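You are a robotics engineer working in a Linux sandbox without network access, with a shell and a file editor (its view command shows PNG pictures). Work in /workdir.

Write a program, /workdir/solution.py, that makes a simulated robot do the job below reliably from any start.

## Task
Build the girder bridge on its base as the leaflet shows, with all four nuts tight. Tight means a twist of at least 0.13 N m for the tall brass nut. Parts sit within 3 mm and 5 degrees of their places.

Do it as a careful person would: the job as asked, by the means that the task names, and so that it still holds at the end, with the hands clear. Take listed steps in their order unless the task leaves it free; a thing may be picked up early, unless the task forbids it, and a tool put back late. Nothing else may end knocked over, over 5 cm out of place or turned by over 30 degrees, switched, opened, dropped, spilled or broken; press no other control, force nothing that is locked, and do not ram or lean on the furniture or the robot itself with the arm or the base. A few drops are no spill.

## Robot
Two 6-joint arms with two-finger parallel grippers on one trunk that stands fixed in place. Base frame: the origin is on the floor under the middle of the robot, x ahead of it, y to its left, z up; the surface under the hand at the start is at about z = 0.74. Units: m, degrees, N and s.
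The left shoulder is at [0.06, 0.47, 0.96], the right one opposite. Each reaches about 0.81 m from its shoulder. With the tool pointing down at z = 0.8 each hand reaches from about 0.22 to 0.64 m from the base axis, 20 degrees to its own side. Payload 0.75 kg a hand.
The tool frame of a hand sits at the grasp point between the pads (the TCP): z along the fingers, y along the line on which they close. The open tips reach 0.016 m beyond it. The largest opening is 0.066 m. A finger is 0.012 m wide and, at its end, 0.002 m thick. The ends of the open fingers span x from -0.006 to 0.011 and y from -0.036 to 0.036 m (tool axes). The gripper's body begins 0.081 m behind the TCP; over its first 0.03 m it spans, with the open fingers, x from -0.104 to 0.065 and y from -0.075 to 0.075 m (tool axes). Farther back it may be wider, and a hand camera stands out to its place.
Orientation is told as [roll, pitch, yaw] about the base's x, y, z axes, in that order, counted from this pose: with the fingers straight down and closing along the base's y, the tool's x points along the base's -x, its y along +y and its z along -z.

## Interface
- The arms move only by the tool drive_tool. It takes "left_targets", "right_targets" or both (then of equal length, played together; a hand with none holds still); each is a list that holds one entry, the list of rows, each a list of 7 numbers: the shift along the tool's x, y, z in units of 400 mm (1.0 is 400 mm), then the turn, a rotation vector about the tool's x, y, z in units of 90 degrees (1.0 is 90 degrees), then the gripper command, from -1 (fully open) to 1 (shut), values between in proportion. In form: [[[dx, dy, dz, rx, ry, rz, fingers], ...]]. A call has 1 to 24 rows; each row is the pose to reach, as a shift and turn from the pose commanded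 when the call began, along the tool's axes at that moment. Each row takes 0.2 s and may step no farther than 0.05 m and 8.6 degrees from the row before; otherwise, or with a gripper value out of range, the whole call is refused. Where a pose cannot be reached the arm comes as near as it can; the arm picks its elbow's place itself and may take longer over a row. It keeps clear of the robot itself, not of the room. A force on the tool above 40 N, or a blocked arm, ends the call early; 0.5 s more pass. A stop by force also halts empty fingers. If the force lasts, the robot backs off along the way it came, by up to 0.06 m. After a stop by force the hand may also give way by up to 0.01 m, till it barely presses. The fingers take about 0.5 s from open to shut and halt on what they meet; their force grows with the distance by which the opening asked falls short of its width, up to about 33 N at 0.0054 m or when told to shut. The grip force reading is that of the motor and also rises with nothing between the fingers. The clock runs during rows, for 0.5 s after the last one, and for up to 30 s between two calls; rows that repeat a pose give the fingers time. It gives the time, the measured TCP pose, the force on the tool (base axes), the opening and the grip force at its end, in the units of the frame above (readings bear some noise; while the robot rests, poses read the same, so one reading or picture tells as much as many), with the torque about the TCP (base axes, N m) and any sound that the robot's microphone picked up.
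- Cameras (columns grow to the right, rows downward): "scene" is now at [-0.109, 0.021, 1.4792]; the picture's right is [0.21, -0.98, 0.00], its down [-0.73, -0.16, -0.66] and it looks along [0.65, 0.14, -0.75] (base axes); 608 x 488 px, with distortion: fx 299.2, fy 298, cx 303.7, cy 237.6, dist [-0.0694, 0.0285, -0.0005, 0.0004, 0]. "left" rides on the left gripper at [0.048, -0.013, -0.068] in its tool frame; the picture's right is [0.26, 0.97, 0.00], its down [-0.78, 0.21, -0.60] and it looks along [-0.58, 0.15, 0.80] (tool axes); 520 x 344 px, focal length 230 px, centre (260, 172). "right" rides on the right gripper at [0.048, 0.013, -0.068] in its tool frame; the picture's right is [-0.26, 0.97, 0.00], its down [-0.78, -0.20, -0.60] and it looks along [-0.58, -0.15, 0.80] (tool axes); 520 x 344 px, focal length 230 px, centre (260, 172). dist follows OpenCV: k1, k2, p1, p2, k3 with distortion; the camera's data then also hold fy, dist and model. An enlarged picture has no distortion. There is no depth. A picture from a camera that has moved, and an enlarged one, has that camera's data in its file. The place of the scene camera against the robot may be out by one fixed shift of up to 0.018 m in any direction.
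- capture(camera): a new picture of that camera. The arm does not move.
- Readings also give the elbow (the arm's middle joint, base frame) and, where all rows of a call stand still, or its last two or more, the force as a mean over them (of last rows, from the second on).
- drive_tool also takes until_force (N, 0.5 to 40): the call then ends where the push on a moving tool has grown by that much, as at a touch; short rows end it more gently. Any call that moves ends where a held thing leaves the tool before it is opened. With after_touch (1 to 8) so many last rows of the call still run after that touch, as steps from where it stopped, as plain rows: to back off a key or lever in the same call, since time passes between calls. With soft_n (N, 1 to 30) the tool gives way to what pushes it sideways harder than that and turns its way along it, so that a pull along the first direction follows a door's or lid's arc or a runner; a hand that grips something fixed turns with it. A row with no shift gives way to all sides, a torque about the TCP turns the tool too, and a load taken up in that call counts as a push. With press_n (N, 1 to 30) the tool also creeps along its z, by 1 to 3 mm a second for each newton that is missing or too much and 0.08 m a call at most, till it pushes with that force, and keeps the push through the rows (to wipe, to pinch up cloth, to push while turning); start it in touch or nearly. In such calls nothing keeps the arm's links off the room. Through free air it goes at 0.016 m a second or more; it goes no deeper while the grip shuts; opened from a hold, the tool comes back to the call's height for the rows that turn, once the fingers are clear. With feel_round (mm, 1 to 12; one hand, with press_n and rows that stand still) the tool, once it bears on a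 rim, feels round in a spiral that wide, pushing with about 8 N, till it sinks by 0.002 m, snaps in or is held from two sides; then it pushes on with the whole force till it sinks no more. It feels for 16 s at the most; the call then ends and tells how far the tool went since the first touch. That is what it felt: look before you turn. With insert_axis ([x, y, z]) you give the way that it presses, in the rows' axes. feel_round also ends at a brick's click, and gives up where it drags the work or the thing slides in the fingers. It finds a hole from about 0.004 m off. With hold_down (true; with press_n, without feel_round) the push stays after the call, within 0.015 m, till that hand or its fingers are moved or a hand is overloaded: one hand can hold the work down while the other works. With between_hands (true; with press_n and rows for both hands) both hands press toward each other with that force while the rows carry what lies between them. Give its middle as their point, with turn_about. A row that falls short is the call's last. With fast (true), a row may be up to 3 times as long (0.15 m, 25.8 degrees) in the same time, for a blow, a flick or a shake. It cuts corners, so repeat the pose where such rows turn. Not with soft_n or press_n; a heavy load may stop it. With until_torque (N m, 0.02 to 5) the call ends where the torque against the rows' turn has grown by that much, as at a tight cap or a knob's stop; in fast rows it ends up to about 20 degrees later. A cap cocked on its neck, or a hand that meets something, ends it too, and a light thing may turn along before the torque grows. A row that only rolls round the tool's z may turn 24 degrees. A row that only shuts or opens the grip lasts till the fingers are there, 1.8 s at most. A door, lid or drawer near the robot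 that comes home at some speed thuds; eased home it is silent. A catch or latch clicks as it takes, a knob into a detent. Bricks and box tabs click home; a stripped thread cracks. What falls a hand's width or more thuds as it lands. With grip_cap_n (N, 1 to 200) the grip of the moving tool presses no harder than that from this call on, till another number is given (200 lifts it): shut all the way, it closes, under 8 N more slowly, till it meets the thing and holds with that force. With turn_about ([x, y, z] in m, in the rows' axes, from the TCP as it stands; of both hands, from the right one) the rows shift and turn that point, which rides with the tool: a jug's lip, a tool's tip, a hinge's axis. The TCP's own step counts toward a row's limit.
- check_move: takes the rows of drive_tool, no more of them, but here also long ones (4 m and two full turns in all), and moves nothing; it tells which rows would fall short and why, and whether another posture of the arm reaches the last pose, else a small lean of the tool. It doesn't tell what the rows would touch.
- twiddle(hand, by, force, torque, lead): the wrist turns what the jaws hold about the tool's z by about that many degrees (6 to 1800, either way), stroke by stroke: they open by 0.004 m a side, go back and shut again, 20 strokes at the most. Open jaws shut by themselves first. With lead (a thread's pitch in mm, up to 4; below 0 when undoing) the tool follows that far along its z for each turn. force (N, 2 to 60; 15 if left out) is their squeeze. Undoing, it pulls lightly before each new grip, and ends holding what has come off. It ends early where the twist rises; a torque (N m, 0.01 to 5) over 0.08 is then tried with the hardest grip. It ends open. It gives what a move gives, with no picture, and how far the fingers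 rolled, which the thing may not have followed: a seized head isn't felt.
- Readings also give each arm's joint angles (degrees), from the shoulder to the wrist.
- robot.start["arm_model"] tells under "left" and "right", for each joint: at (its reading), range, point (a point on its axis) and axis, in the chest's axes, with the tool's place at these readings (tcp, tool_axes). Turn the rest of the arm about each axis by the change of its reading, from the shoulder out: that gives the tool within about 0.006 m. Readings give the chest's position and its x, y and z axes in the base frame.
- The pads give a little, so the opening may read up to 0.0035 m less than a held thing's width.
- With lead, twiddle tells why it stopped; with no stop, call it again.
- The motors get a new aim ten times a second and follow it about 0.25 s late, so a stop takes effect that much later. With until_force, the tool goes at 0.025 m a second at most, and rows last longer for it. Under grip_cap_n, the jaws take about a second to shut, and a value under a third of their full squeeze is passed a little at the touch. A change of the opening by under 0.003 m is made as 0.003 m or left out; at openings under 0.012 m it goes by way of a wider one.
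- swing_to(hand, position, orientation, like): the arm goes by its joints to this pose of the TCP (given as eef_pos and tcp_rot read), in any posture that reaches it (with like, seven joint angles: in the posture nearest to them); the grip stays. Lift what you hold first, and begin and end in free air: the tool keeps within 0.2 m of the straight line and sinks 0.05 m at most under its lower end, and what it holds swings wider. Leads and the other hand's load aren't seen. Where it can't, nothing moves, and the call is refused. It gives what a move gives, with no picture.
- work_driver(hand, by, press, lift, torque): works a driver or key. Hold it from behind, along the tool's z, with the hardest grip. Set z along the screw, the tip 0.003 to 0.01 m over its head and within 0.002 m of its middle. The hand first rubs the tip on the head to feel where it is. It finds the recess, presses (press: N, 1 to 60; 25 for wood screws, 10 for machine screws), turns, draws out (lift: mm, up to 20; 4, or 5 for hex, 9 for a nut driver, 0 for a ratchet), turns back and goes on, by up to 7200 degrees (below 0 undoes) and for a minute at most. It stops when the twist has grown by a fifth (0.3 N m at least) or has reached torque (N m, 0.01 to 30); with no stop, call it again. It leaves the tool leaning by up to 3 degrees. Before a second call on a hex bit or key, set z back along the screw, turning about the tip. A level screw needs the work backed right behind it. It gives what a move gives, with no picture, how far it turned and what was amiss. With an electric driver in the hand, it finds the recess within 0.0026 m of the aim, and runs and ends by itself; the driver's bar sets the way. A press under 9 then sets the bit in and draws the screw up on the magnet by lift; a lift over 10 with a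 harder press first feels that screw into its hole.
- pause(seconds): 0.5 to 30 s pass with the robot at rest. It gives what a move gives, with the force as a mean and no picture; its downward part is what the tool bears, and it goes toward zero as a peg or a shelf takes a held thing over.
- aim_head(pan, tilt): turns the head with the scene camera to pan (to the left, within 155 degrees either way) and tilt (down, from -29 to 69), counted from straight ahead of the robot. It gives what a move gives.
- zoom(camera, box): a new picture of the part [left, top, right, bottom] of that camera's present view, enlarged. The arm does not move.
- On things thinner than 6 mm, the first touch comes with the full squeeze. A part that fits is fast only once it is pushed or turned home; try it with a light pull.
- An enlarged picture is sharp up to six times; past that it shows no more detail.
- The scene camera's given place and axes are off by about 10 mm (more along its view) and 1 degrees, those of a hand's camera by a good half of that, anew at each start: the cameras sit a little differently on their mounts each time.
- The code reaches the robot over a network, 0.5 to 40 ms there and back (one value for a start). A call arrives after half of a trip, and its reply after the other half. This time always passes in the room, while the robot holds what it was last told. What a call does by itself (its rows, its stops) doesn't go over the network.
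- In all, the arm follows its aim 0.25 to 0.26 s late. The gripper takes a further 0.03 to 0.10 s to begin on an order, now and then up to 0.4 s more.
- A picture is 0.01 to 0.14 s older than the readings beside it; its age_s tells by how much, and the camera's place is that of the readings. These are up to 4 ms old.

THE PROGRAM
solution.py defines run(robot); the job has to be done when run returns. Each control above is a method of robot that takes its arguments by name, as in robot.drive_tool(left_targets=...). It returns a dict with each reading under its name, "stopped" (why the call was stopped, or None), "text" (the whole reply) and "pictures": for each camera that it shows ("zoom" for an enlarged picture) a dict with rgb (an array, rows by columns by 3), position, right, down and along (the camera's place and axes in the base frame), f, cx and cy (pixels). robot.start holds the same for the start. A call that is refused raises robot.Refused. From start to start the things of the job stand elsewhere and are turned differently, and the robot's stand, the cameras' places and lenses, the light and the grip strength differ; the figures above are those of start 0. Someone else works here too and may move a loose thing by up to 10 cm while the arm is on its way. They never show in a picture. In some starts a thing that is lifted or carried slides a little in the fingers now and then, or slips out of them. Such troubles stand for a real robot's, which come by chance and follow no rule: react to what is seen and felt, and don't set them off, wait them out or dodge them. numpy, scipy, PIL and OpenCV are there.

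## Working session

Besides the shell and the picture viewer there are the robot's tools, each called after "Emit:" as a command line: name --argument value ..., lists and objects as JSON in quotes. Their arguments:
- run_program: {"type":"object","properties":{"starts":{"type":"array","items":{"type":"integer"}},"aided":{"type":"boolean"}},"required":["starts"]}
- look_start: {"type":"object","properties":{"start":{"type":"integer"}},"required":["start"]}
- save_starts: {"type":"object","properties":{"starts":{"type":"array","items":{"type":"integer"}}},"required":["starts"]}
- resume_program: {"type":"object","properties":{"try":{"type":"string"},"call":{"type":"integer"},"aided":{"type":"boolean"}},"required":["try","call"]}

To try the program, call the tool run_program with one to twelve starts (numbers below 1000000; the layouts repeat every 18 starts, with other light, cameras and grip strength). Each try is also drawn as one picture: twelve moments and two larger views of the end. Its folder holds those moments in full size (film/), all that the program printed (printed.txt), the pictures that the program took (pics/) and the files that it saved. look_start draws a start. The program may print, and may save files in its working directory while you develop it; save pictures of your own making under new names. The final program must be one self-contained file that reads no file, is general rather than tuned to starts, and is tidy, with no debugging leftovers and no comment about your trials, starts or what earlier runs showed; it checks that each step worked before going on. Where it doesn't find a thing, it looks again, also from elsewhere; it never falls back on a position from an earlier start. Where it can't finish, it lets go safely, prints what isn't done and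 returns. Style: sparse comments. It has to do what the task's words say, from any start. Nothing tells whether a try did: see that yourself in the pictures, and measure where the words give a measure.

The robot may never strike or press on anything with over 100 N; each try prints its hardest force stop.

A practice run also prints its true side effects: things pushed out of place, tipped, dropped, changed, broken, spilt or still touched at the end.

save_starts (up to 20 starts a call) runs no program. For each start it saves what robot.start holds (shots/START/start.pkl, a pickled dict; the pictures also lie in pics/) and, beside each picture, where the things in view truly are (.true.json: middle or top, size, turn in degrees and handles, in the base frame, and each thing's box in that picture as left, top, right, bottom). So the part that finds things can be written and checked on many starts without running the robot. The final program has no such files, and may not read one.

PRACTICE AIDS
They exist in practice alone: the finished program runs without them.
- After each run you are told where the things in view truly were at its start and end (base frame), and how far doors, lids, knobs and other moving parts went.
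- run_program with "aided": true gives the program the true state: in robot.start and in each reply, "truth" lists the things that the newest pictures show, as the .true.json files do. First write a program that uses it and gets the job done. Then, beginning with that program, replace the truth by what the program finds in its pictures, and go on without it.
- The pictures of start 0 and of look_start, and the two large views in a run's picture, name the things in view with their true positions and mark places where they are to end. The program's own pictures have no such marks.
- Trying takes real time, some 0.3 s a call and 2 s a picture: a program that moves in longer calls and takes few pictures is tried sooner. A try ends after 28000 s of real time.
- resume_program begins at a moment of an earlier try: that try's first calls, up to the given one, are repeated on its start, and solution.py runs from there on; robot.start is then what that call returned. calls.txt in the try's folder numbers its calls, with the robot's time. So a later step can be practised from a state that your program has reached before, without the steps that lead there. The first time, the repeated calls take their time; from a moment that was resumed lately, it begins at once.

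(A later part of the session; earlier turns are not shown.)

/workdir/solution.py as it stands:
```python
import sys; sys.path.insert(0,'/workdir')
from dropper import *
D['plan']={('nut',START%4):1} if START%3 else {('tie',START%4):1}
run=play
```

Emit:
run_program --starts '[73,74,76,77,79,80,81,82,83,85,88,89]'

```text
start 73: the program ran to its end; ended at 2724 s after 2126 calls; force stops 0; side effects: none; picture: runs/047_start73/film.png
truly, at the start (base frame, m): bridge base middle [0.543, -0.115, 0.798], turned -85.0 degrees; cream pier middle [0.573, 0.189, 0.758], turned -136.0 degrees; cream pier middle [0.627, 0.18, 0.758], turned -126.0 degrees; cream pier middle [0.63, 0.082, 0.758], turned -1.0 degrees; cream pier middle [0.665, 0.285, 0.758], turned 13.0 degrees; green cross girder middle [0.553, 0.096, 0.75], turned -144.0 degrees; green cross girder middle [0.397, 0.104, 0.75], turned 5.0 degrees; blue bridge deck middle [0.418, -0.07, 0.746], turned -88.0 degrees; red side truss middle [0.338, -0.086, 0.77], turned -90.0 degrees; red side truss middle [0.292, -0.135, 0.77], turned -92.0 degrees; yellow top tie middle [0.384, 0.287, 0.746], turned -43.0 degrees; yellow top tie middle [0.476, 0.195, 0.746], turned 152.0 degrees; yellow top tie middle [0.277, 0.286, 0.746], turned 102.0 degrees; yellow top tie middle [0.507, 0.293, 0.746], turned 44.0 degrees; tall brass nut middle [0.506, -0.341, 0.745], turned -105.0 degrees; tall brass nut middle [0.65, -0.357, 0.745], turned -58.0 degrees
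truly, at the end (base frame, m): bridge base middle [0.533, -0.096, 0.798], turned -83.0 degrees; cream pier middle [0.483, 0.0, 0.774], turned -153.0 degrees; cream pier middle [0.507, -0.201, 0.774], turned -90.0 degrees; cream pier middle [0.558, 0.009, 0.774], turned -30.0 degrees; cream pier middle [0.582, -0.193, 0.774], turned 51.0 degrees; green cross girder middle [0.545, -0.197, 0.792], turned -173.0 degrees; green cross girder middle [0.52, 0.005, 0.792], turned 7.0 degrees; blue bridge deck middle [0.532, -0.095, 0.799], turned -83.0 degrees; red side truss middle [0.57, -0.092, 0.824], turned -83.0 degrees; red side truss middle [0.495, -0.101, 0.824], turned -83.0 degrees; yellow top tie middle [0.536, -0.129, 0.851], turned -173.0 degrees; yellow top tie middle [0.521, 0.005, 0.851], turned -173.0 degrees; yellow top tie middle [0.545, -0.197, 0.851], turned 7.0 degrees; yellow top tie middle [0.528, -0.062, 0.851], turned 7.0 degrees; tall brass nut middle [0.582, -0.192, 0.852], turned 55.0 degrees; tall brass nut middle [0.558, 0.009, 0.852], turned 60.0 degrees
Setback: the nut has slipped out of the fingers.
The bridge is built and its four nuts are tight.

start 74: the program ran to its end; ended at 2920 s after 2159 calls; force stops 0; side effects: none; picture: runs/047_start74/film.png
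truly, at the start (base frame, m): bridge base middle [0.53, 0.003, 0.798], turned -86.0 degrees; cream pier middle [0.507, 0.34, 0.758], turned 27.0 degrees; cream pier middle [0.712, 0.279, 0.758], turned -150.0 degrees; cream pier middle [0.555, 0.358, 0.758], turned 76.0 degrees; cream pier middle [0.616, 0.174, 0.758], turned -89.0 degrees; green cross girder middle [0.543, 0.25, 0.75], turned 169.0 degrees; green cross girder middle [0.314, 0.324, 0.75], turned 79.0 degrees; blue bridge deck middle [0.413, 0.025, 0.746], turned -90.0 degrees; red side truss middle [0.35, -0.029, 0.77], turned -91.0 degrees; red side truss middle [0.294, -0.033, 0.77], turned 77.0 degrees; yellow top tie middle [0.722, 0.353, 0.746], turned -152.0 degrees; yellow top tie middle [0.392, 0.217, 0.746], turned -120.0 degrees; yellow top tie middle [0.374, 0.376, 0.746], turned 82.0 degrees; yellow top tie middle [0.439, 0.338, 0.746], turned -82.0 degrees; tall brass nut middle [0.613, -0.219, 0.745], turned 134.0 degrees; tall brass nut middle [0.589, -0.176, 0.745], turned -55.0 degrees
truly, at the end (base frame, m): bridge base middle [0.53, 0.002, 0.798], turned -87.0 degrees; cream pier middle [0.573, -0.098, 0.774], turned -19.0 degrees; cream pier middle [0.497, -0.102, 0.774], turned 179.0 degrees; cream pier middle [0.487, 0.101, 0.774], turned 39.0 degrees; green cross girder middle [0.524, 0.103, 0.792], turned -177.0 degrees; green cross girder middle [0.535, -0.1, 0.792], turned 3.0 degrees; blue bridge deck middle [0.529, 0.002, 0.799], turned 93.0 degrees; red side truss middle [0.568, 0.003, 0.824], turned -87.0 degrees; red side truss middle [0.492, 0.0, 0.824], turned 93.0 degrees; yellow top tie middle [0.535, -0.099, 0.851], turned 3.0 degrees; yellow top tie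 middle [0.528, 0.035, 0.851], turned 3.0 degrees; yellow top tie middle [0.531, -0.032, 0.851], turned 3.0 degrees; yellow top tie middle [0.525, 0.103, 0.851], turned 3.0 degrees; tall brass nut middle [0.563, 0.105, 0.852], turned 173.0 degrees; tall brass nut middle [0.487, 0.101, 0.852], turned 176.0 degrees; tall brass nut middle [0.573, -0.098, 0.852], turned 173.0 degrees
Setback: the girder is not where it was.
Setback: the nut has slipped out of the fingers.
The bridge is built and its four nuts are tight.

start 76: the program ran to its end; ended at 2737 s after 2074 calls; force stops 0; side effects: none; picture: runs/047_start76/film.png
truly, at the start (base frame, m): bridge base middle [0.526, -0.085, 0.798], turned -88.0 degrees; cream pier middle [0.443, 0.324, 0.758], turned 146.0 degrees; cream pier middle [0.635, 0.165, 0.758], turned 15.0 degrees; cream pier middle [0.596, 0.115, 0.758], turned -149.0 degrees; cream pier middle [0.595, 0.232, 0.758], turned 56.0 degrees; green cross girder middle [0.314, 0.052, 0.75], turned 165.0 degrees; green cross girder middle [0.356, 0.122, 0.75], turned 10.0 degrees; blue bridge deck middle [0.413, -0.048, 0.746], turned -90.0 degrees; red side truss middle [0.342, -0.123, 0.77], turned -86.0 degrees; red side truss middle [0.281, -0.199, 0.77], turned -92.0 degrees; yellow top tie middle [0.31, 0.28, 0.746], turned 25.0 degrees; yellow top tie middle [0.52, 0.163, 0.746], turned 71.0 degrees; yellow top tie middle [0.406, 0.212, 0.746], turned -84.0 degrees; yellow top tie middle [0.457, 0.214, 0.746], turned -104.0 degrees; tall brass nut middle [0.63, -0.168, 0.745], turned -59.0 degrees; tall brass nut middle [0.632, -0.114, 0.745], turned -174.0 degrees
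truly, at the end (base frame, m): bridge base middle [0.518, -0.086, 0.798], turned -89.0 degrees; cream pier middle [0.482, -0.188, 0.774], turned 61.0 degrees; cream pier middle [0.554, 0.016, 0.774], turned -46.0 degrees; cream pier middle [0.557, -0.187, 0.774], turned -93.0 degrees; cream pier middle [0.478, 0.015, 0.774], turned 18.0 degrees; green cross girder middle [0.52, -0.188, 0.792], turned -179.0 degrees; green cross girder middle [0.516, 0.015, 0.792], turned -179.0 degrees; blue bridge deck middle [0.517, -0.086, 0.799], turned -89.0 degrees; red side truss middle [0.556, -0.086, 0.824], turned -89.0 degrees; red side truss middle [0.48, -0.087, 0.824], turned -89.0 degrees; yellow top tie middle [0.517, -0.052, 0.851], turned -179.0 degrees; yellow top tie middle [0.518, -0.12, 0.851], turned -179.0 degrees; yellow top tie middle [0.517, 0.016, 0.851], turned 1.0 degrees; yellow top tie middle [0.519, -0.188, 0.851], turned -179.0 degrees; tall brass nut middle [0.478, 0.015, 0.852], turned 169.0 degrees; tall brass nut middle [0.481, -0.188, 0.852], turned -129.0 degrees
Setback: the nut has slipped out of the fingers.
Setback: the right arm was stopped: out of reach.
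The bridge is built and its four nuts are tight.

start 77: the program ran to its end; ended at 2728 s after 2063 calls; force stops 0; side effects: none; picture: runs/047_start77/film.png
truly, at the start (base frame, m): bridge base middle [0.528, -0.025, 0.798], turned -90.0 degrees; cream pier middle [0.661, 0.278, 0.758], turned 22.0 degrees; cream pier middle [0.653, -0.042, 0.758], turned -174.0 degrees; cream pier middle [0.285, 0.135, 0.758], turned 174.0 degrees; cream pier middle [0.59, 0.27, 0.758], turned 177.0 degrees; green cross girder middle [0.591, 0.15, 0.75], turned 169.0 degrees; green cross girder middle [0.42, 0.143, 0.75], turned -2.0 degrees; blue bridge deck middle [0.414, -0.036, 0.746], turned -85.0 degrees; red side truss middle [0.348, -0.03, 0.77], turned -88.0 degrees; red side truss middle [0.302, -0.034, 0.77], turned -91.0 degrees; yellow top tie middle [0.326, 0.222, 0.746], turned -36.0 degrees; yellow top tie middle [0.314, 0.335, 0.746], turned -54.0 degrees; yellow top tie middle [0.458, 0.25, 0.746], turned -53.0 degrees; yellow top tie middle [0.669, 0.376, 0.746], turned 38.0 degrees; tall brass nut middle [0.56, -0.221, 0.745], turned -174.0 degrees; tall brass nut middle [0.517, -0.193, 0.745], turned -129.0 degrees
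truly, at the end (base frame, m): bridge base middle [0.54, -0.006, 0.798], turned -91.0 degrees; cream pier middle [0.58, 0.094, 0.774], turned -42.0 degrees; cream pier middle [0.499, -0.107, 0.774], turned 152.0 degrees; cream pier middle [0.505, 0.096, 0.774], turned 158.0 degrees; green cross girder middle [0.542, 0.095, 0.792], turned 179.0 degrees; green cross girder middle [0.537, -0.108, 0.792], turned 179.0 degrees; blue bridge deck middle [0.539, -0.006, 0.799], turned -92.0 degrees; red side truss middle [0.578, -0.007, 0.824], turned -91.0 degrees; red side truss middle [0.502, -0.006, 0.824], turned -91.0 degrees; yellow top tie middle [0.542, 0.095, 0.851], turned -2.0 degrees; yellow top tie middle [0.538, -0.041, 0.851], turned 179.0 degrees; yellow top tie middle [0.54, 0.027, 0.851], turned -1.0 degrees; yellow top tie middle [0.538, -0.108, 0.851], turned -1.0 degrees; tall brass nut middle [0.499, -0.107, 0.852], turned -70.0 degrees; tall brass nut middle [0.504, 0.096, 0.852], turned -8.0 degrees; tall brass nut middle [0.575, -0.109, 0.852], turned 51.0 degrees
Setback: the nut has slipped out of the fingers.
The bridge is built and its four nuts are tight.

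start 79: the program ran to its end; ended at 2805 s after 2152 calls; force stops 0; side effects: none; picture: runs/047_start79/film.png
truly, at the start (base frame, m): bridge base middle [0.565, -0.08, 0.798], turned -90.0 degrees; cream pier middle [0.664, -0.043, 0.758], turned 57.0 degrees; cream pier middle [0.355, 0.037, 0.758], turned -165.0 degrees; cream pier middle [0.668, 0.219, 0.758], turned -24.0 degrees; cream pier middle [0.598, 0.27, 0.758], turned 62.0 degrees; green cross girder middle [0.569, 0.123, 0.75], turned -127.0 degrees; green cross girder middle [0.706, 0.314, 0.75], turned -91.0 degrees; blue bridge deck middle [0.453, -0.174, 0.746], turned -92.0 degrees; red side truss middle [0.387, -0.148, 0.77], turned -88.0 degrees; red side truss middle [0.334, -0.117, 0.77], turned -85.0 degrees; yellow top tie middle [0.34, 0.151, 0.746], turned 97.0 degrees; yellow top tie middle [0.472, 0.22, 0.746], turned -77.0 degrees; yellow top tie middle [0.387, 0.259, 0.746], turned 158.0 degrees; yellow top tie middle [0.438, 0.025, 0.746], turned 19.0 degrees; tall brass nut middle [0.654, -0.101, 0.745], turned -144.0 degrees; tall brass nut middle [0.594, -0.25, 0.745], turned 69.0 degrees
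truly, at the end (base frame, m): bridge base middle [0.565, -0.1, 0.798], turned -92.0 degrees; cream pier middle [0.6, -0.203, 0.774], turned 113.0 degrees; cream pier middle [0.524, -0.2, 0.774], turned 165.0 degrees; cream pier middle [0.531, 0.002, 0.774], turned -50.0 degrees; green cross girder middle [0.561, -0.202, 0.792], turned 178.0 degrees; green cross girder middle [0.568, 0.001, 0.792], turned -2.0 degrees; blue bridge deck middle [0.564, -0.101, 0.799], turned 88.0 degrees; red side truss middle [0.604, -0.102, 0.824], turned 88.0 degrees; red side truss middle [0.528, -0.099, 0.824], turned -92.0 degrees; yellow top tie middle [0.562, -0.202, 0.851], turned 178.0 degrees; yellow top tie middle [0.567, -0.067, 0.851], turned 178.0 degrees; yellow top tie middle [0.569, 0.001, 0.851], turned -2.0 degrees; yellow top tie middle [0.565, -0.135, 0.851], turned 178.0 degrees; tall brass nut middle [0.607, 0.0, 0.852], turned 51.0 degrees; tall brass nut middle [0.524, -0.201, 0.852], turned 110.0 degrees; tall brass nut middle [0.531, 0.003, 0.852], turned -69.0 degrees
Setback: the nut has slipped out of the fingers.
The bridge is built and its four nuts are tight.

start 80: the program ran to its end; ended at 2799 s after 2164 calls; force stops 0; side effects: none; picture: runs/047_start80/film.png
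truly, at the start (base frame, m): bridge base middle [0.528, -0.025, 0.798], turned -90.0 degrees; cream pier middle [0.656, 0.227, 0.758], turned 11.0 degrees; cream pier middle [0.686, 0.291, 0.758], turned 19.0 degrees; cream pier middle [0.371, 0.26, 0.758], turned 129.0 degrees; cream pier middle [0.615, 0.053, 0.758], turned 88.0 degrees; green cross girder middle [0.568, 0.17, 0.75], turned 142.0 degrees; green cross girder middle [0.391, 0.189, 0.75], turned 8.0 degrees; blue bridge deck middle [0.426, -0.024, 0.746], turned -90.0 degrees; red side truss middle [0.346, 0.009, 0.77], turned -86.0 degrees; red side truss middle [0.282, 0.006, 0.77], turned -92.0 degrees; yellow top tie middle [0.296, 0.258, 0.746], turned -102.0 degrees; yellow top tie middle [0.391, 0.328, 0.746], turned 147.0 degrees; yellow top tie middle [0.617, 0.316, 0.746], turned -134.0 degrees; yellow top tie middle [0.502, 0.28, 0.746], turned 158.0 degrees; tall brass nut middle [0.516, -0.268, 0.745], turned 167.0 degrees; tall brass nut middle [0.578, -0.254, 0.745], turned -109.0 degrees
truly, at the end (base frame, m): bridge base middle [0.506, -0.017, 0.798], turned -89.0 degrees; cream pier middle [0.469, -0.119, 0.774], turned 152.0 degrees; cream pier middle [0.543, 0.085, 0.774], turned -23.0 degrees; cream pier middle [0.467, 0.084, 0.774], turned 116.0 degrees; green cross girder middle [0.504, 0.085, 0.792], turned -179.0 degrees; green cross girder middle [0.507, -0.119, 0.792], turned 1.0 degrees; blue bridge deck middle [0.505, -0.017, 0.799], turned -89.0 degrees; red side truss middle [0.544, -0.017, 0.824], turned -89.0 degrees; red side truss middle [0.468, -0.018, 0.824], turned -89.0 degrees; yellow top tie middle [0.508, -0.119, 0.851], turned -179.0 degrees;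 yellow top tie middle [0.506, -0.052, 0.851], turned 1.0 degrees; yellow top tie middle [0.505, 0.016, 0.851], turned -179.0 degrees; yellow top tie middle [0.504, 0.084, 0.851], turned -179.0 degrees; tall brass nut middle [0.542, 0.085, 0.852], turned 170.0 degrees; cross screwdriver middle [0.413, 0.42, 0.755], turned 0.0 degrees; screw stand middle [0.398, 0.545, 0.745], turned -90.0 degrees
Setback: the pier has slipped out of the fingers.
Setback: the fingers do not get down round the pier.
Setback: the nut has slipped out of the fingers.
The bridge is built and its four nuts are tight.

start 81: the program ran to its end; ended at 2987 s after 2295 calls; force stops 0; side effects: none; picture: runs/047_start81/film.png
truly, at the start (base frame, m): bridge base middle [0.522, -0.066, 0.798], turned -89.0 degrees; cream pier middle [0.393, 0.207, 0.758], turned -170.0 degrees; cream pier middle [0.626, 0.155, 0.758], turned 146.0 degrees; cream pier middle [0.589, 0.1, 0.758], turned -72.0 degrees; cream pier middle [0.684, 0.343, 0.758], turned 100.0 degrees; green cross girder middle [0.473, 0.283, 0.75], turned -92.0 degrees; green cross girder middle [0.457, 0.109, 0.75], turned 9.0 degrees; blue bridge deck middle [0.413, -0.075, 0.746], turned -90.0 degrees; red side truss middle [0.345, -0.137, 0.77], turned -95.0 degrees; red side truss middle [0.277, -0.078, 0.77], turned -90.0 degrees; yellow top tie middle [0.297, 0.198, 0.746], turned -74.0 degrees; yellow top tie middle [0.479, 0.182, 0.746], turned 173.0 degrees; yellow top tie middle [0.336, 0.298, 0.746], turned 161.0 degrees; yellow top tie middle [0.329, 0.089, 0.746], turned -15.0 degrees; tall brass nut middle [0.575, -0.257, 0.745], turned 62.0 degrees; tall brass nut middle [0.634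, -0.075, 0.745], turned -35.0 degrees
truly, at the end (base frame, m): bridge base middle [0.508, -0.058, 0.798], turned -87.0 degrees; cream pier middle [0.475, -0.161, 0.774], turned 155.0 degrees; cream pier middle [0.542, 0.045, 0.774], turned -108.0 degrees; cream pier middle [0.466, 0.042, 0.774], turned 72.0 degrees; green cross girder middle [0.503, 0.044, 0.792], turned -177.0 degrees; green cross girder middle [0.512, -0.159, 0.792], turned 3.0 degrees; blue bridge deck middle [0.507, -0.057, 0.799], turned -87.0 degrees; red side truss middle [0.546, -0.057, 0.824], turned -87.0 degrees; red side truss middle [0.47, -0.06, 0.824], turned -87.0 degrees; yellow top tie middle [0.503, 0.043, 0.851], turned 2.0 degrees; yellow top tie middle [0.512, -0.159, 0.851], turned 3.0 degrees; yellow top tie middle [0.506, -0.025, 0.851], turned 3.0 degrees; yellow top tie middle [0.509, -0.092, 0.851], turned 3.0 degrees; tall brass nut middle [0.475, -0.161, 0.852], turned 172.0 degrees; tall brass nut middle [0.466, 0.042, 0.852], turned 110.0 degrees; tall brass nut middle [0.551, -0.158, 0.852], turned 174.0 degrees
Setback: the deck does not go over its pins.
Setback: the deck is not where it was.
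Setback: the tie has slipped out of the fingers.
Setback: the nut does not get down to the table.
Setback: the nut is not to be seen in its place.
The bridge is built and its four nuts are tight.

start 82: the program ran to its end; ended at 2249 s after 1751 calls; force stops 0; side effects: bridge nut1 on the floor; picture: runs/047_start82/film.png
truly, at the start (base frame, m): bridge base middle [0.564, 0.068, 0.798], turned -90.0 degrees; cream pier middle [0.475, 0.398, 0.758], turned 22.0 degrees; cream pier middle [0.659, 0.269, 0.758], turned -59.0 degrees; cream pier middle [0.607, 0.345, 0.758], turned 18.0 degrees; cream pier middle [0.431, 0.333, 0.758], turned -2.0 degrees; green cross girder middle [0.77, 0.315, 0.75], turned 149.0 degrees; green cross girder middle [0.434, 0.234, 0.75], turned -163.0 degrees; blue bridge deck middle [0.463, 0.025, 0.746], turned -90.0 degrees; red side truss middle [0.388, -0.029, 0.77], turned -91.0 degrees; red side truss middle [0.321, 0.065, 0.77], turned 81.0 degrees; yellow top tie middle [0.356, 0.315, 0.746], turned -90.0 degrees; yellow top tie middle [0.315, 0.303, 0.746], turned -82.0 degrees; yellow top tie middle [0.373, 0.414, 0.746], turned -16.0 degrees; yellow top tie middle [0.534, 0.311, 0.746], turned -77.0 degrees; tall brass nut middle [0.643, -0.098, 0.745], turned -61.0 degrees; tall brass nut middle [0.585, -0.221, 0.745], turned 164.0 degrees
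truly, at the end (base frame, m): bridge base middle [0.419, 0.029, 0.798], turned -89.0 degrees; cream pier middle [0.379, 0.13, 0.774], turned -9.0 degrees; cream pier middle [0.383, -0.073, 0.774], turned -95.0 degrees; cream pier middle [0.455, 0.131, 0.774], turned -15.0 degrees; green cross girder middle [0.421, -0.073, 0.792], turned -179.0 degrees; green cross girder middle [0.416, 0.13, 0.792], turned -179.0 degrees; blue bridge deck middle [0.418, 0.028, 0.799], turned -89.0 degrees; red side truss middle [0.457, 0.03, 0.824], turned -89.0 degrees; red side truss middle [0.381, 0.028, 0.824], turned 91.0 degrees; yellow top tie middle [0.418, 0.063, 0.851], turned 1.0 degrees; yellow top tie middle [0.421, -0.073, 0.851], turned -179.0 degrees; yellow top tie middle [0.419, -0.005, 0.851], turned -179.0 degrees; yellow top tie middle [0.417, 0.131, 0.851], turned 1.0 degrees; tall brass nut middle [0.454, 0.132, 0.856], turned 129.0 degrees; tall brass nut middle [0.383, -0.073, 0.856], turned 101.0 degrees; tall brass nut middle [0.459, -0.071, 0.856], turned 37.0 degrees
Setback: the fingers do not get down round the pier.
Setback: the nut has slipped out of the fingers.
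Setback: no nut is to be found.
Setback: no nut is to be found.
Setback: no nut is to be found.
Setback: no nut is to be found.
Setback: the nut is not where it was.
Setback: no nut is to be found.
Setback: no nut is to be found.
Setback: no nut is to be found.
Setback: no nut is to be found.
Setback: no nut is to be found.
Setback: no nut is to be found.
Setback: no nut is to be found.
Not done: 1 nut(s) not in place; 3 nut(s) not tight; the base not back in its place.

start 83: the program ran to its end; ended at 2736 s after 2055 calls; force stops 0; side effects: none; picture: runs/047_start83/film.png
truly, at the start (base frame, m): bridge base middle [0.528, 0.025, 0.798], turned -90.0 degrees; cream pier middle [0.547, 0.415, 0.758], turned -63.0 degrees; cream pier middle [0.619, -0.022, 0.758], turned -162.0 degrees; cream pier middle [0.356, 0.149, 0.758], turned -158.0 degrees; cream pier middle [0.575, 0.291, 0.758], turned 51.0 degrees; green cross girder middle [0.541, 0.213, 0.75], turned 6.0 degrees; green cross girder middle [0.407, 0.251, 0.75], turned 174.0 degrees; blue bridge deck middle [0.425, 0.014, 0.746], turned -90.0 degrees; red side truss middle [0.353, -0.029, 0.77], turned -89.0 degrees; red side truss middle [0.277, -0.054, 0.77], turned -88.0 degrees; yellow top tie middle [0.314, 0.347, 0.746], turned 2.0 degrees; yellow top tie middle [0.453, 0.402, 0.746], turned 166.0 degrees; yellow top tie middle [0.329, 0.301, 0.746], turned -178.0 degrees; yellow top tie middle [0.583, 0.355, 0.746], turned -25.0 degrees; tall brass nut middle [0.592, -0.162, 0.745], turned 64.0 degrees; tall brass nut middle [0.619, 0.123, 0.745], turned 27.0 degrees
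truly, at the end (base frame, m): bridge base middle [0.523, 0.048, 0.798], turned -72.0 degrees; cream pier middle [0.528, 0.156, 0.774], turned -80.0 degrees; cream pier middle [0.518, -0.06, 0.774], turned -106.0 degrees; cream pier middle [0.591, -0.037, 0.774], turned -119.0 degrees; cream pier middle [0.456, 0.133, 0.774], turned 26.0 degrees; green cross girder middle [0.555, -0.049, 0.792], turned -162.0 degrees; green cross girder middle [0.492, 0.145, 0.792], turned -162.0 degrees; blue bridge deck middle [0.523, 0.048, 0.799], turned -72.0 degrees; red side truss middle [0.488, 0.036, 0.824], turned -72.0 degrees; red side truss middle [0.56, 0.06, 0.824], turned -72.0 degrees; yellow top tie middle [0.534, 0.016, 0.851], turned -162.0 degrees; yellow top tie middle [0.492, 0.144, 0.851], turned -162.0 degrees; yellow top tie middle [0.554, -0.049, 0.851], turned 18.0 degrees; yellow top tie middle [0.513, 0.079, 0.851], turned 18.0 degrees; tall brass nut middle [0.591, -0.037, 0.852], turned -166.0 degrees; tall brass nut middle [0.528, 0.156, 0.852], turned 66.0 degrees
Setback: the nut has slipped out of the fingers.
The bridge is built and its four nuts are tight.

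start 85: the program ran to its end; ended at 2574 s after 2025 calls; force stops 0; side effects: none; picture: runs/047_start85/film.png
truly, at the start (base frame, m): bridge base middle [0.518, 0.025, 0.798], turned -91.0 degrees; cream pier middle [0.605, 0.315, 0.758], turned 18.0 degrees; cream pier middle [0.611, 0.251, 0.758], turned -64.0 degrees; cream pier middle [0.688, 0.316, 0.758], turned 111.0 degrees; cream pier middle [0.619, 0.066, 0.758], turned -42.0 degrees; green cross girder middle [0.516, 0.257, 0.75], turned -41.0 degrees; green cross girder middle [0.39, 0.249, 0.75], turned 30.0 degrees; blue bridge deck middle [0.406, -0.005, 0.746], turned -86.0 degrees; red side truss middle [0.339, 0.026, 0.77], turned -93.0 degrees; red side truss middle [0.282, 0.067, 0.77], turned -93.0 degrees; yellow top tie middle [0.288, 0.253, 0.746], turned -84.0 degrees; yellow top tie middle [0.409, 0.355, 0.746], turned -174.0 degrees; yellow top tie middle [0.409, 0.415, 0.746], turned 0.0 degrees; yellow top tie middle [0.644, 0.425, 0.746], turned 34.0 degrees; tall brass nut middle [0.628, -0.073, 0.745], turned 137.0 degrees; tall brass nut middle [0.574, -0.19, 0.745], turned -108.0 degrees
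truly, at the end (base frame, m): bridge base middle [0.531, 0.035, 0.798], turned -91.0 degrees; cream pier middle [0.495, 0.138, 0.774], turned -20.0 degrees; cream pier middle [0.571, 0.136, 0.774], turned -84.0 degrees; cream pier middle [0.491, -0.066, 0.774], turned 69.0 degrees; cream pier middle [0.568, -0.067, 0.774], turned -113.0 degrees; green cross girder middle [0.532, 0.136, 0.792], turned -1.0 degrees; green cross girder middle [0.529, -0.067, 0.792], turned 179.0 degrees; blue bridge deck middle [0.53, 0.035, 0.799], turned -91.0 degrees; red side truss middle [0.569, 0.034, 0.824], turned -91.0 degrees; red side truss middle [0.493, 0.036, 0.824], turned -91.0 degrees; yellow top tie middle [0.532, 0.069, 0.851], turned -1.0 degrees; yellow top tie middle [0.532, 0.137, 0.851], turned 179.0 degrees; yellow top tie middle [0.529, -0.066, 0.851], turned 179.0 degrees; yellow top tie middle [0.53, 0.002, 0.851], turned -1.0 degrees; tall brass nut middle [0.571, 0.136, 0.852], turned 170.0 degrees; tall brass nut middle [0.495, 0.138, 0.852], turned -69.0 degrees
Setback: the nut has slipped out of the fingers.
Setback: the right arm was stopped: out of reach.
The bridge is built and its four nuts are tight.

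start 88: the program ran to its end; ended at 3034 s after 2248 calls; force stops 0; side effects: none; picture: runs/047_start88/film.png
truly, at the start (base frame, m): bridge base middle [0.578, 0.025, 0.798], turned -90.0 degrees; cream pier middle [0.545, 0.403, 0.758], turned -104.0 degrees; cream pier middle [0.472, 0.42, 0.758], turned -112.0 degrees; cream pier middle [0.68, 0.337, 0.758], turned 21.0 degrees; cream pier middle [0.339, 0.164, 0.758], turned 21.0 degrees; green cross girder middle [0.602, 0.247, 0.75], turned -42.0 degrees; green cross girder middle [0.764, 0.313, 0.75], turned -126.0 degrees; blue bridge deck middle [0.459, 0.105, 0.746], turned -96.0 degrees; red side truss middle [0.393, 0.017, 0.77], turned -92.0 degrees; red side truss middle [0.344, -0.002, 0.77], turned -85.0 degrees; yellow top tie middle [0.347, 0.248, 0.746], turned 81.0 degrees; yellow top tie middle [0.414, 0.323, 0.746], turned -104.0 degrees; yellow top tie middle [0.501, 0.358, 0.746], turned 4.0 degrees; yellow top tie middle [0.526, 0.236, 0.746], turned -87.0 degrees; tall brass nut middle [0.635, -0.172, 0.745], turned -145.0 degrees; tall brass nut middle [0.689, 0.134, 0.745], turned 158.0 degrees
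truly, at the end (base frame, m): bridge base middle [0.58, 0.024, 0.798], turned -88.0 degrees; cream pier middle [0.546, -0.078, 0.774], turned 10.0 degrees; cream pier middle [0.615, 0.127, 0.774], turned -17.0 degrees; cream pier middle [0.539, 0.125, 0.774], turned 29.0 degrees; green cross girder middle [0.577, 0.125, 0.792], turned 2.0 degrees; green cross girder middle [0.583, -0.078, 0.792], turned -178.0 degrees; blue bridge deck middle [0.579, 0.023, 0.799], turned -88.0 degrees; red side truss middle [0.542, 0.023, 0.824], turned -88.0 degrees; red side truss middle [0.618, 0.025, 0.824], turned -88.0 degrees; yellow top tie middle [0.579, 0.057, 0.851], turned -178.0 degrees; yellow top tie middle [0.583, -0.077, 0.851], turned 2.0 degrees; yellow top tie middle [0.577, 0.125, 0.851], turned 2.0 degrees; yellow top tie middle [0.581, -0.01, 0.851], turned 2.0 degrees; tall brass nut middle [0.621, -0.076, 0.852], turned -8.0 degrees; tall brass nut middle [0.615, 0.127, 0.852], turned -128.0 degrees; tall brass nut middle [0.545, -0.078, 0.852], turned 55.0 degrees
Setback: the pier is not where it was.
Setback: the girder is not where it was.
Setback: the nut has slipped out of the fingers.
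The bridge is built and its four nuts are tight.

start 89: the program ran to its end; ended at 2678 s after 2099 calls; force stops 0; side effects: none; picture: runs/047_start89/film.png
truly, at the start (base frame, m): bridge base middle [0.532, -0.069, 0.798], turned -90.0 degrees; cream pier middle [0.625, 0.054, 0.758], turned 25.0 degrees; cream pier middle [0.375, 0.296, 0.758], turned 108.0 degrees; cream pier middle [0.527, 0.315, 0.758], turned -138.0 degrees; cream pier middle [0.629, 0.314, 0.758], turned -42.0 degrees; green cross girder middle [0.547, 0.149, 0.75], turned -15.0 degrees; green cross girder middle [0.408, 0.129, 0.75], turned -26.0 degrees; blue bridge deck middle [0.428, -0.067, 0.746], turned -89.0 degrees; red side truss middle [0.337, -0.053, 0.77], turned -93.0 degrees; red side truss middle [0.289, -0.068, 0.77], turned -96.0 degrees; yellow top tie middle [0.301, 0.119, 0.746], turned -91.0 degrees; yellow top tie middle [0.325, 0.221, 0.746], turned -2.0 degrees; yellow top tie middle [0.541, 0.222, 0.746], turned -166.0 degrees; yellow top tie middle [0.458, 0.273, 0.746], turned 101.0 degrees; tall brass nut middle [0.445, -0.223, 0.745], turned 103.0 degrees; tall brass nut middle [0.624, -0.092, 0.745], turned -169.0 degrees
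truly, at the end (base frame, m): bridge base middle [0.53, -0.073, 0.798], turned -88.0 degrees; cream pier middle [0.565, 0.03, 0.774], turned 0.0 degrees; cream pier middle [0.496, -0.175, 0.774], turned 42.0 degrees; cream pier middle [0.489, 0.027, 0.774], turned -64.0 degrees; green cross girder middle [0.527, 0.029, 0.792], turned 2.0 degrees; green cross girder middle [0.533, -0.174, 0.792], turned -178.0 degrees; blue bridge deck middle [0.53, -0.072, 0.799], turned -88.0 degrees; red side truss middle [0.568, -0.072, 0.824], turned 92.0 degrees; red side truss middle [0.492, -0.074, 0.824], turned -88.0 degrees; yellow top tie middle [0.531, -0.106, 0.851], turned 2.0 degrees; yellow top tie middle [0.534, -0.174, 0.851], turned -178.0 degrees; yellow top tie middle [0.527, 0.028, 0.851], turned -178.0 degrees; yellow top tie middle [0.529, -0.039, 0.851], turned -178.0 degrees; tall brass nut middle [0.572, -0.173, 0.852], turned -131.0 degrees; tall brass nut middle [0.489, 0.028, 0.852], turned -66.0 degrees; tall brass nut middle [0.495, -0.176, 0.852], turned -126.0 degrees
Setback: the pier is not where it was.
Setback: the nut has slipped out of the fingers.
Setback: the nut does not sit right.
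The bridge is built and its four nuts are tight.
```

```bash
cd /workdir; ls; ls runs | tail -30; cat final.sh build.sh; wc -l src/*.py
```

```text
__pycache__
bridge.py
build.sh
cal.pkl
calx.pkl
dev.py
dev0.py
dev1.py
drop.py
dropper.py
e1.py
e10.py
e2.py
e3.py
e4.py
e5.py
e6.py
e7.py
e8.py
e9.py
ed.py
final.sh
first.py
full.py
geo.py
geofit.pkl
geofit2.pkl
kin.py
lay.py
lg.sh
mc.py
mont.py
off.py
pics
pv.py
quick.py
runs
seg.sh
shots
solution.py
solution_046.py
src
src_034
src_038
src_041
src_045
src_046
start0
t1.py
t10.py
t11.py
t12.py
t13.py
t14.py
t15.py
t16.py
t17.py
t18.py
t19.py
t2.py
t20.py
t21.py
t22.py
t23.py
t24.py
t25.py
t26.py
t27.py
t28.py
t29.py
t3.py
t30.py
t31.py
t32.py
t33.py
t34.py
t35.py
t4.py
t41.py
t42.py
t43.py
t44.py
t45.py
t46.py
t47.py
t48.py
t49.py
t5.py
t50.py
t51.py
t52.py
t6.py
t7.py
t8.py
t9.py
v
vis.py
045_start55
045_start56
045_start58
045_start59
045_start60
045_start61
045_start62
045_start63
045_start66
045_start67
045_start68
045_start75
046_start54
046_start64
046_start65
046_start69
046_start70
046_start71
047_start73
047_start74
047_start76
047_start77
047_start79
047_start80
047_start81
047_start82
047_start83
047_start85
047_start88
047_start89
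#!/bin/bash
cd /workdir && ./build.sh && grep -v '#DEV' bridge.py > solution.py && python -m py_compile solution.py && wc solution.py
#!/bin/bash
cd /workdir && cat src/*.py > bridge.py && python -m py_compile bridge.py
   120 src/a_kin.py
   332 src/b_vision.py
   174 src/c_parts.py
   302 src/d_room.py
   413 src/e_arm.py
   371 src/f_plan.py
   375 src/g_hands.py
   271 src/h_job.py
  2358 total
```

```bash
cd /workdir; ./final.sh; cp -r src src_047; cat src/h_job.py
```

```text
  2329  16726 129508 solution.py
# ---------------------------------------------------------------- the job

class Job:
    def __init__(self, robot):
        self.robot, self.room = robot, Room()
        self.arms = [Arm(robot, self.room, name) for name in ('left', 'right')]
        self.scene = Scene(robot)
        self.planner, self.hands = Planner(self.room, self.arms), Hands(self.room, self.scene)
        self.home, self.slides, self.pushes, self.audited = None, 0, 0, False

    def missing(self, kind):
        return len(kind.seats) - sum(part.kind is kind for part in self.room.parts)

    def open_seats(self, kind):
        taken = [part.seat for part in self.room.seated() if part.kind is kind]
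        return [seat for seat in kind.seats if not any(np.allclose(other[:2, 3], seat[:2, 3], atol=5 * MM) for other in taken)]

    def due(self):
        return next((kind for kind in KIT if self.open_seats(kind)), None)

    def slack_nuts(self):
        return [part for part in self.room.seated() if part.kind is NUT and not part.tight]

    def astray(self):
        """How far the base is from where it stood before it was drawn near."""
        return 0 if self.home is None else np.linalg.norm((self.home - self.room.base.at)[:2, 3])

    def undone(self):
        """What is still to do, in words."""
        left = [f'{len(self.open_seats(kind))} {kind.name}(s) not in place' for kind in KIT if self.open_seats(kind)]
        left += [f'{len(self.slack_nuts())} nut(s) not tight'] * bool(self.slack_nuts())
        return left + ['the base not back in its place'] * bool(self.astray() > 0.04)

    def use(self, arm):
        for other in self.arms:
            if other is not arm:
                other.park()
        return arm

    def survey(self):
        """Finds the base, the loose parts and the clutter afresh; parts that are out of sight keep their places."""
        room, first = self.room, self.scene.cam is None
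        for arm in self.arms:
            arm.park()
        pic = self.scene.panorama()
        cam = room.find_base(pic, pic.told if first else self.scene.cam)
        before = [part for part in room.loose() if not (part.hidden or any(part is arm.held for arm in self.arms) or room.unmoved(pic, cam, part))]
        room.parts, due = [part for part in room.parts if part not in before], self.due()
        for seat in self.open_seats(due) if due and not first else ():
            if self.missing(due):
                room.find_on_pins(pic, cam, due, seat)
        for kind in (TRUSS, DECK, GIRDER, TIE, PIER, NUT):
            room.find_parts(pic, cam, kind, self.missing(kind), fallen=not first)
        for part in before:
            if self.missing(part.kind) > 0 and all(np.linalg.norm(part.middle() - other.middle()) > 0.015 for other in room.parts):
                room.parts.append(part)
        if first:
            cam = self.scene.cam = room.refine(pic, cam)
            room.note_decoys(pic, cam)
        room.map_clutter(pic, cam)
        for kind in filter(self.missing, KIT):
            room.find_trace(pic, cam, kind)
        if not (any(part.perched for part in room.loose()) or any(map(self.missing, (GIRDER, DECK, TRUSS, TIE)))):
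            room.doubt_seated(pic, cam)
        log('survey', room.base.at[:2, 3] * 1e3, heading(room.base.at) / DEG, 'missing', [self.missing(k) for k in KIT])  #DEV

    def spot_parts(self, pic, fallen=False):
        for kind in KIT:
            for part in self.room.find_parts(pic, pic.cam, kind, self.missing(kind), fallen):
                part.hidden = True

    def calibrate(self, arm):
        self.use(arm).set_fingers(OPEN)
        for pic in arm.calibrate():
            self.spot_parts(pic)
        log('calibrated', np.round(arm.error[:6] / DEG, 1).tolist(), arm.error[6:12], arm.error[12:], 'missing', [self.missing(k) for k in KIT])  #DEV

    def visit(self, spot, distances=(0.24, 0.32), earlier=()):
        """Brings a hand's camera to where it sees a spot, from another side than earlier pictures did; gives that arm, if any can."""
        def cost(arm, q):
            return strain(q) - 25 * min([0.16] + [np.linalg.norm((arm.tool(q) @ arm.mount - pic.cam)[:2, 3]) for pic in earlier])

        offers = [(cost(arm, q), arm, q) for arm in self.arms for q in arm.viewpoints([spot], distances, (10, 30, 50))]
        if offers:
            _, arm, q = min(offers, key=lambda offer: offer[0])
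            self.use(arm).travel(q, OPEN)
            arm.drive([arm.aim])
            return arm

    def search(self, kind):
        """Looks over the table from the hands, round the base first, till a part of this kind turns up."""
        around = [(0.1, -0.1), (0.1, 0.1), (0, -0.22), (0, 0.22), (-0.13, -0.1), (-0.13, 0.1), (0.15, 0.35), (-0.12, 0.35), (-0.12, -0.33)]
        for x, y in around:
            arm = self.visit(self.room.base.at[:3, 3] + (x, y, 0))
            if arm:
                self.spot_parts(arm.mask(arm.look()), True)
                if self.room.loose(kind):
                    return
        self.room.phantoms.clear()
        raise Trouble(f'no {kind.name} is to be found')

    def verify(self, part, seat):
        """Has a close look at a part that seems to be in a seat."""
        arm = self.visit(part.middle(), (0.16, 0.22, 0.3))
        if arm:
            self.hands.check(arm, part, seat)
        part.near = None

    def examine(self, part):
        """Looks from several sides at how a part lies."""
        room, part.vague = self.room, False
        half = part.kind.shape.radius + (0.04 if part.perched else 0.01)
        points = part.middle() + half * np.vstack([np.eye(3), -np.eye(3)])
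        self.use(None)
        pictures = [self.scene.look(points)]
        for _ in range(3):
            arm = self.visit(part.middle(), (0.18, 0.24, 0.3), pictures[1:])
            pictures += [arm.mask(arm.look(points))] if arm else []
        room.parts.remove(part)
        found = room.find_anyhow(pictures, part)
        room.parts.append(found or part)
        if found:
            found.hidden = True
            self.survey()
        elif part.perched:
            room.forget(part)

    def carry(self, move):
        log(describe(move))  #DEV
        if move.part.kind is TIE and any(move.part.gap(part.at[None, :3, 3]) < 6 * MM for part in self.room.seated() if part.kind is NUT):
            raise Trouble('a tie is out of place under a nut')
        self.use(move.arm)
        self.planner.failed.append(move)
        self.audited = False
        if self.hands.grasp(move):
            self.hands.lift(move.arm, move.part)
            if move.seat is None:
                self.hands.set_down(self.planner.put_away(move.arm) if move.put is move.pick else move)
            elif move.part.kind is NUT:
                self.hands.start_nut(move)
            else:
                self.hands.seat(move)
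        elif move.seat is not None and np.linalg.norm(move.part.middle() - apply(self.room.base.at @ move.seat, move.part.kind.shape.middle)) < 3 * MM:
            move.part.at, move.part.near = self.room.base.at @ move.seat, move.seat
        self.planner.failed.pop()

    def fetch(self, kind):
        """Brings a part to its seat, or a step nearer; what lies on the base or on other things goes first."""
        planner, room, seats = self.planner, self.room, self.open_seats(kind)
        strays = [part for part in room.loose() if part.perched or room.support(part.middle()) > TABLE]
        parts = sorted(strays, key=lambda part: -part.middle()[2])[:1] or room.loose(kind)
        if not parts:
            return self.search(kind)
        move = planner.to_seat(parts, seats) if parts[0].kind is kind else planner.aside(parts[0])
        move = move or planner.rescue([part for part in parts if part.perched or part.at[2, 2] < 0.9])
        awkward = move.pick.cost + min(move.part.kind.effort[move.grip], 7) if move else np.inf
        slide = awkward > 9 and self.slides < (1 if move else 4) and not strays and planner.unblock(parts, seats, awkward - 4)
        if slide:
            return self.slide_base(slide)
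        move = move or planner.uncover(parts[0]) or planner.rescue(parts)
        if not move:
            parts[0].vague = True
            raise Trouble(f'there is no way to move a {parts[0].kind.name} on')
        self.carry(move)

    def slide_base(self, slide):
        """Clears a part out of the base's way or, once that is free, slides the base."""
        log('slide', (slide.goal - self.room.base.at)[:2, 3] * 1e3, slide.move and describe(slide.move), slide.clearing and slide.clearing.part.kind.name)  #DEV
        if slide.clearing:
            return self.carry(slide.clearing)
        self.home = self.room.base.at if self.home is None else self.home
        self.slides += 1
        if slide.move:
            self.use(slide.move.arm)
            self.hands.drag(slide.move)
        else:
            for _ in range(SHOVES):
                self.push(slide.goal)

    def push(self, goal):
        shove = self.planner.shove(goal)
        if shove:
            log('PUSH', shove[0].name, self.room.base.at[:2, 3] * 1e3, shove[2][:2, 3] * 1e3, self.home[:2, 3] * 1e3, heading(inv(self.room.base.at) @ self.home) / DEG)  #DEV
            self.use(shove[0])
            self.hands.push(*shove)

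    def run_down(self, nut):
        arm = min(self.arms, key=lambda a: self.planner.reach(a, NUT, nut.at, [TURNING], 0.02, 24)[0].min())
        self.hands.turn_nut(self.use(arm), nut)

    def audit(self):
        """Has a last look at the ties, which the work on the nuts may have shifted."""
        for part in self.room.seated():
            if part.kind is TIE:
                self.verify(part, part.seat)
        self.audited = True

    def push_back(self):
        if not self.pushes:
            self.survey()
        self.pushes += 1
        self.push(self.home)

    def step(self):
        """Does the next thing; False when nothing is left."""
        kind = self.due()
        uncalibrated = [arm for arm in self.arms if not arm.calibrated]
        doubtful = next((part for part in self.room.loose() if part.vague or part.near is not None), None)
        # every nut gets a few turns before any is run down, so that no tie can tip off its other rod
        slack = [nut for nut in self.slack_nuts() if kind is None or nut.clearance() > 5 * MM]
        if uncalibrated:
            self.calibrate(uncalibrated[0])
        elif doubtful:
            self.examine(doubtful) if doubtful.vague else self.verify(doubtful, doubtful.near)
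        elif slack:
            self.run_down(slack[0])
        elif kind:
            slide = kind is TRUSS and len(self.open_seats(TRUSS)) == 2 and self.slides < 4 and self.planner.station()
            self.slide_base(slide) if slide else self.fetch(kind)
        elif not self.audited:
            self.audit()
        elif self.astray() > 0.025 and self.pushes < SHOVES:
            self.push_back()
        else:
            return False
        return True

    def empty_hands(self, blindly):
        for arm in self.arms:
            if arm.held:
                self.hands.set_down(self.planner.put_away(self.use(arm)), blindly)

    def recover(self, setbacks):
        for arm in self.arms:
            self.hands.let_go(arm)
        self.survey()
        self.empty_hands(setbacks > 1)

    def build(self):
        """Works step by step for as long as that gets it on; after a setback it looks at everything afresh and empties its hands."""
        unsure, setbacks, steps, furthest = True, 0, 0, 0
        while setbacks < 12 and steps < 50:
            try:
                if unsure:
                    self.recover(setbacks)
                    unsure = False
                elif not self.step():
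                    break
            except Exception as trouble:
                print(f'Setback: {trouble}.')
                log('TROUBLE', trouble, traceback.format_exc().split('  File')[-2].split('\n')[0][-30:] if isinstance(trouble, Trouble) else traceback.format_exc())  #DEV
                setbacks, unsure = setbacks + 1, True
            steps, progress = steps + 1, sum(1 + part.tight for part in self.room.seated())
            if progress > furthest:
                setbacks, steps, self.slides, furthest = 0, 0, 0, progress
            save(self)  #DEV

    def finish(self):
        for action in [lambda arm=arm: self.hands.let_go(arm) for arm in self.arms] + [lambda: self.empty_hands(True)] + [arm.park for arm in self.arms]:
            try:
                action()
            except Exception as trouble:
                print(f'Setback: {trouble}.')
        left = self.undone()
        print('Not done: ' + '; '.join(left) + '.' if left else 'The bridge is built and its four nuts are tight.')


def run(robot):
    job = Job(robot)
    job.build()
    job.finish()
```

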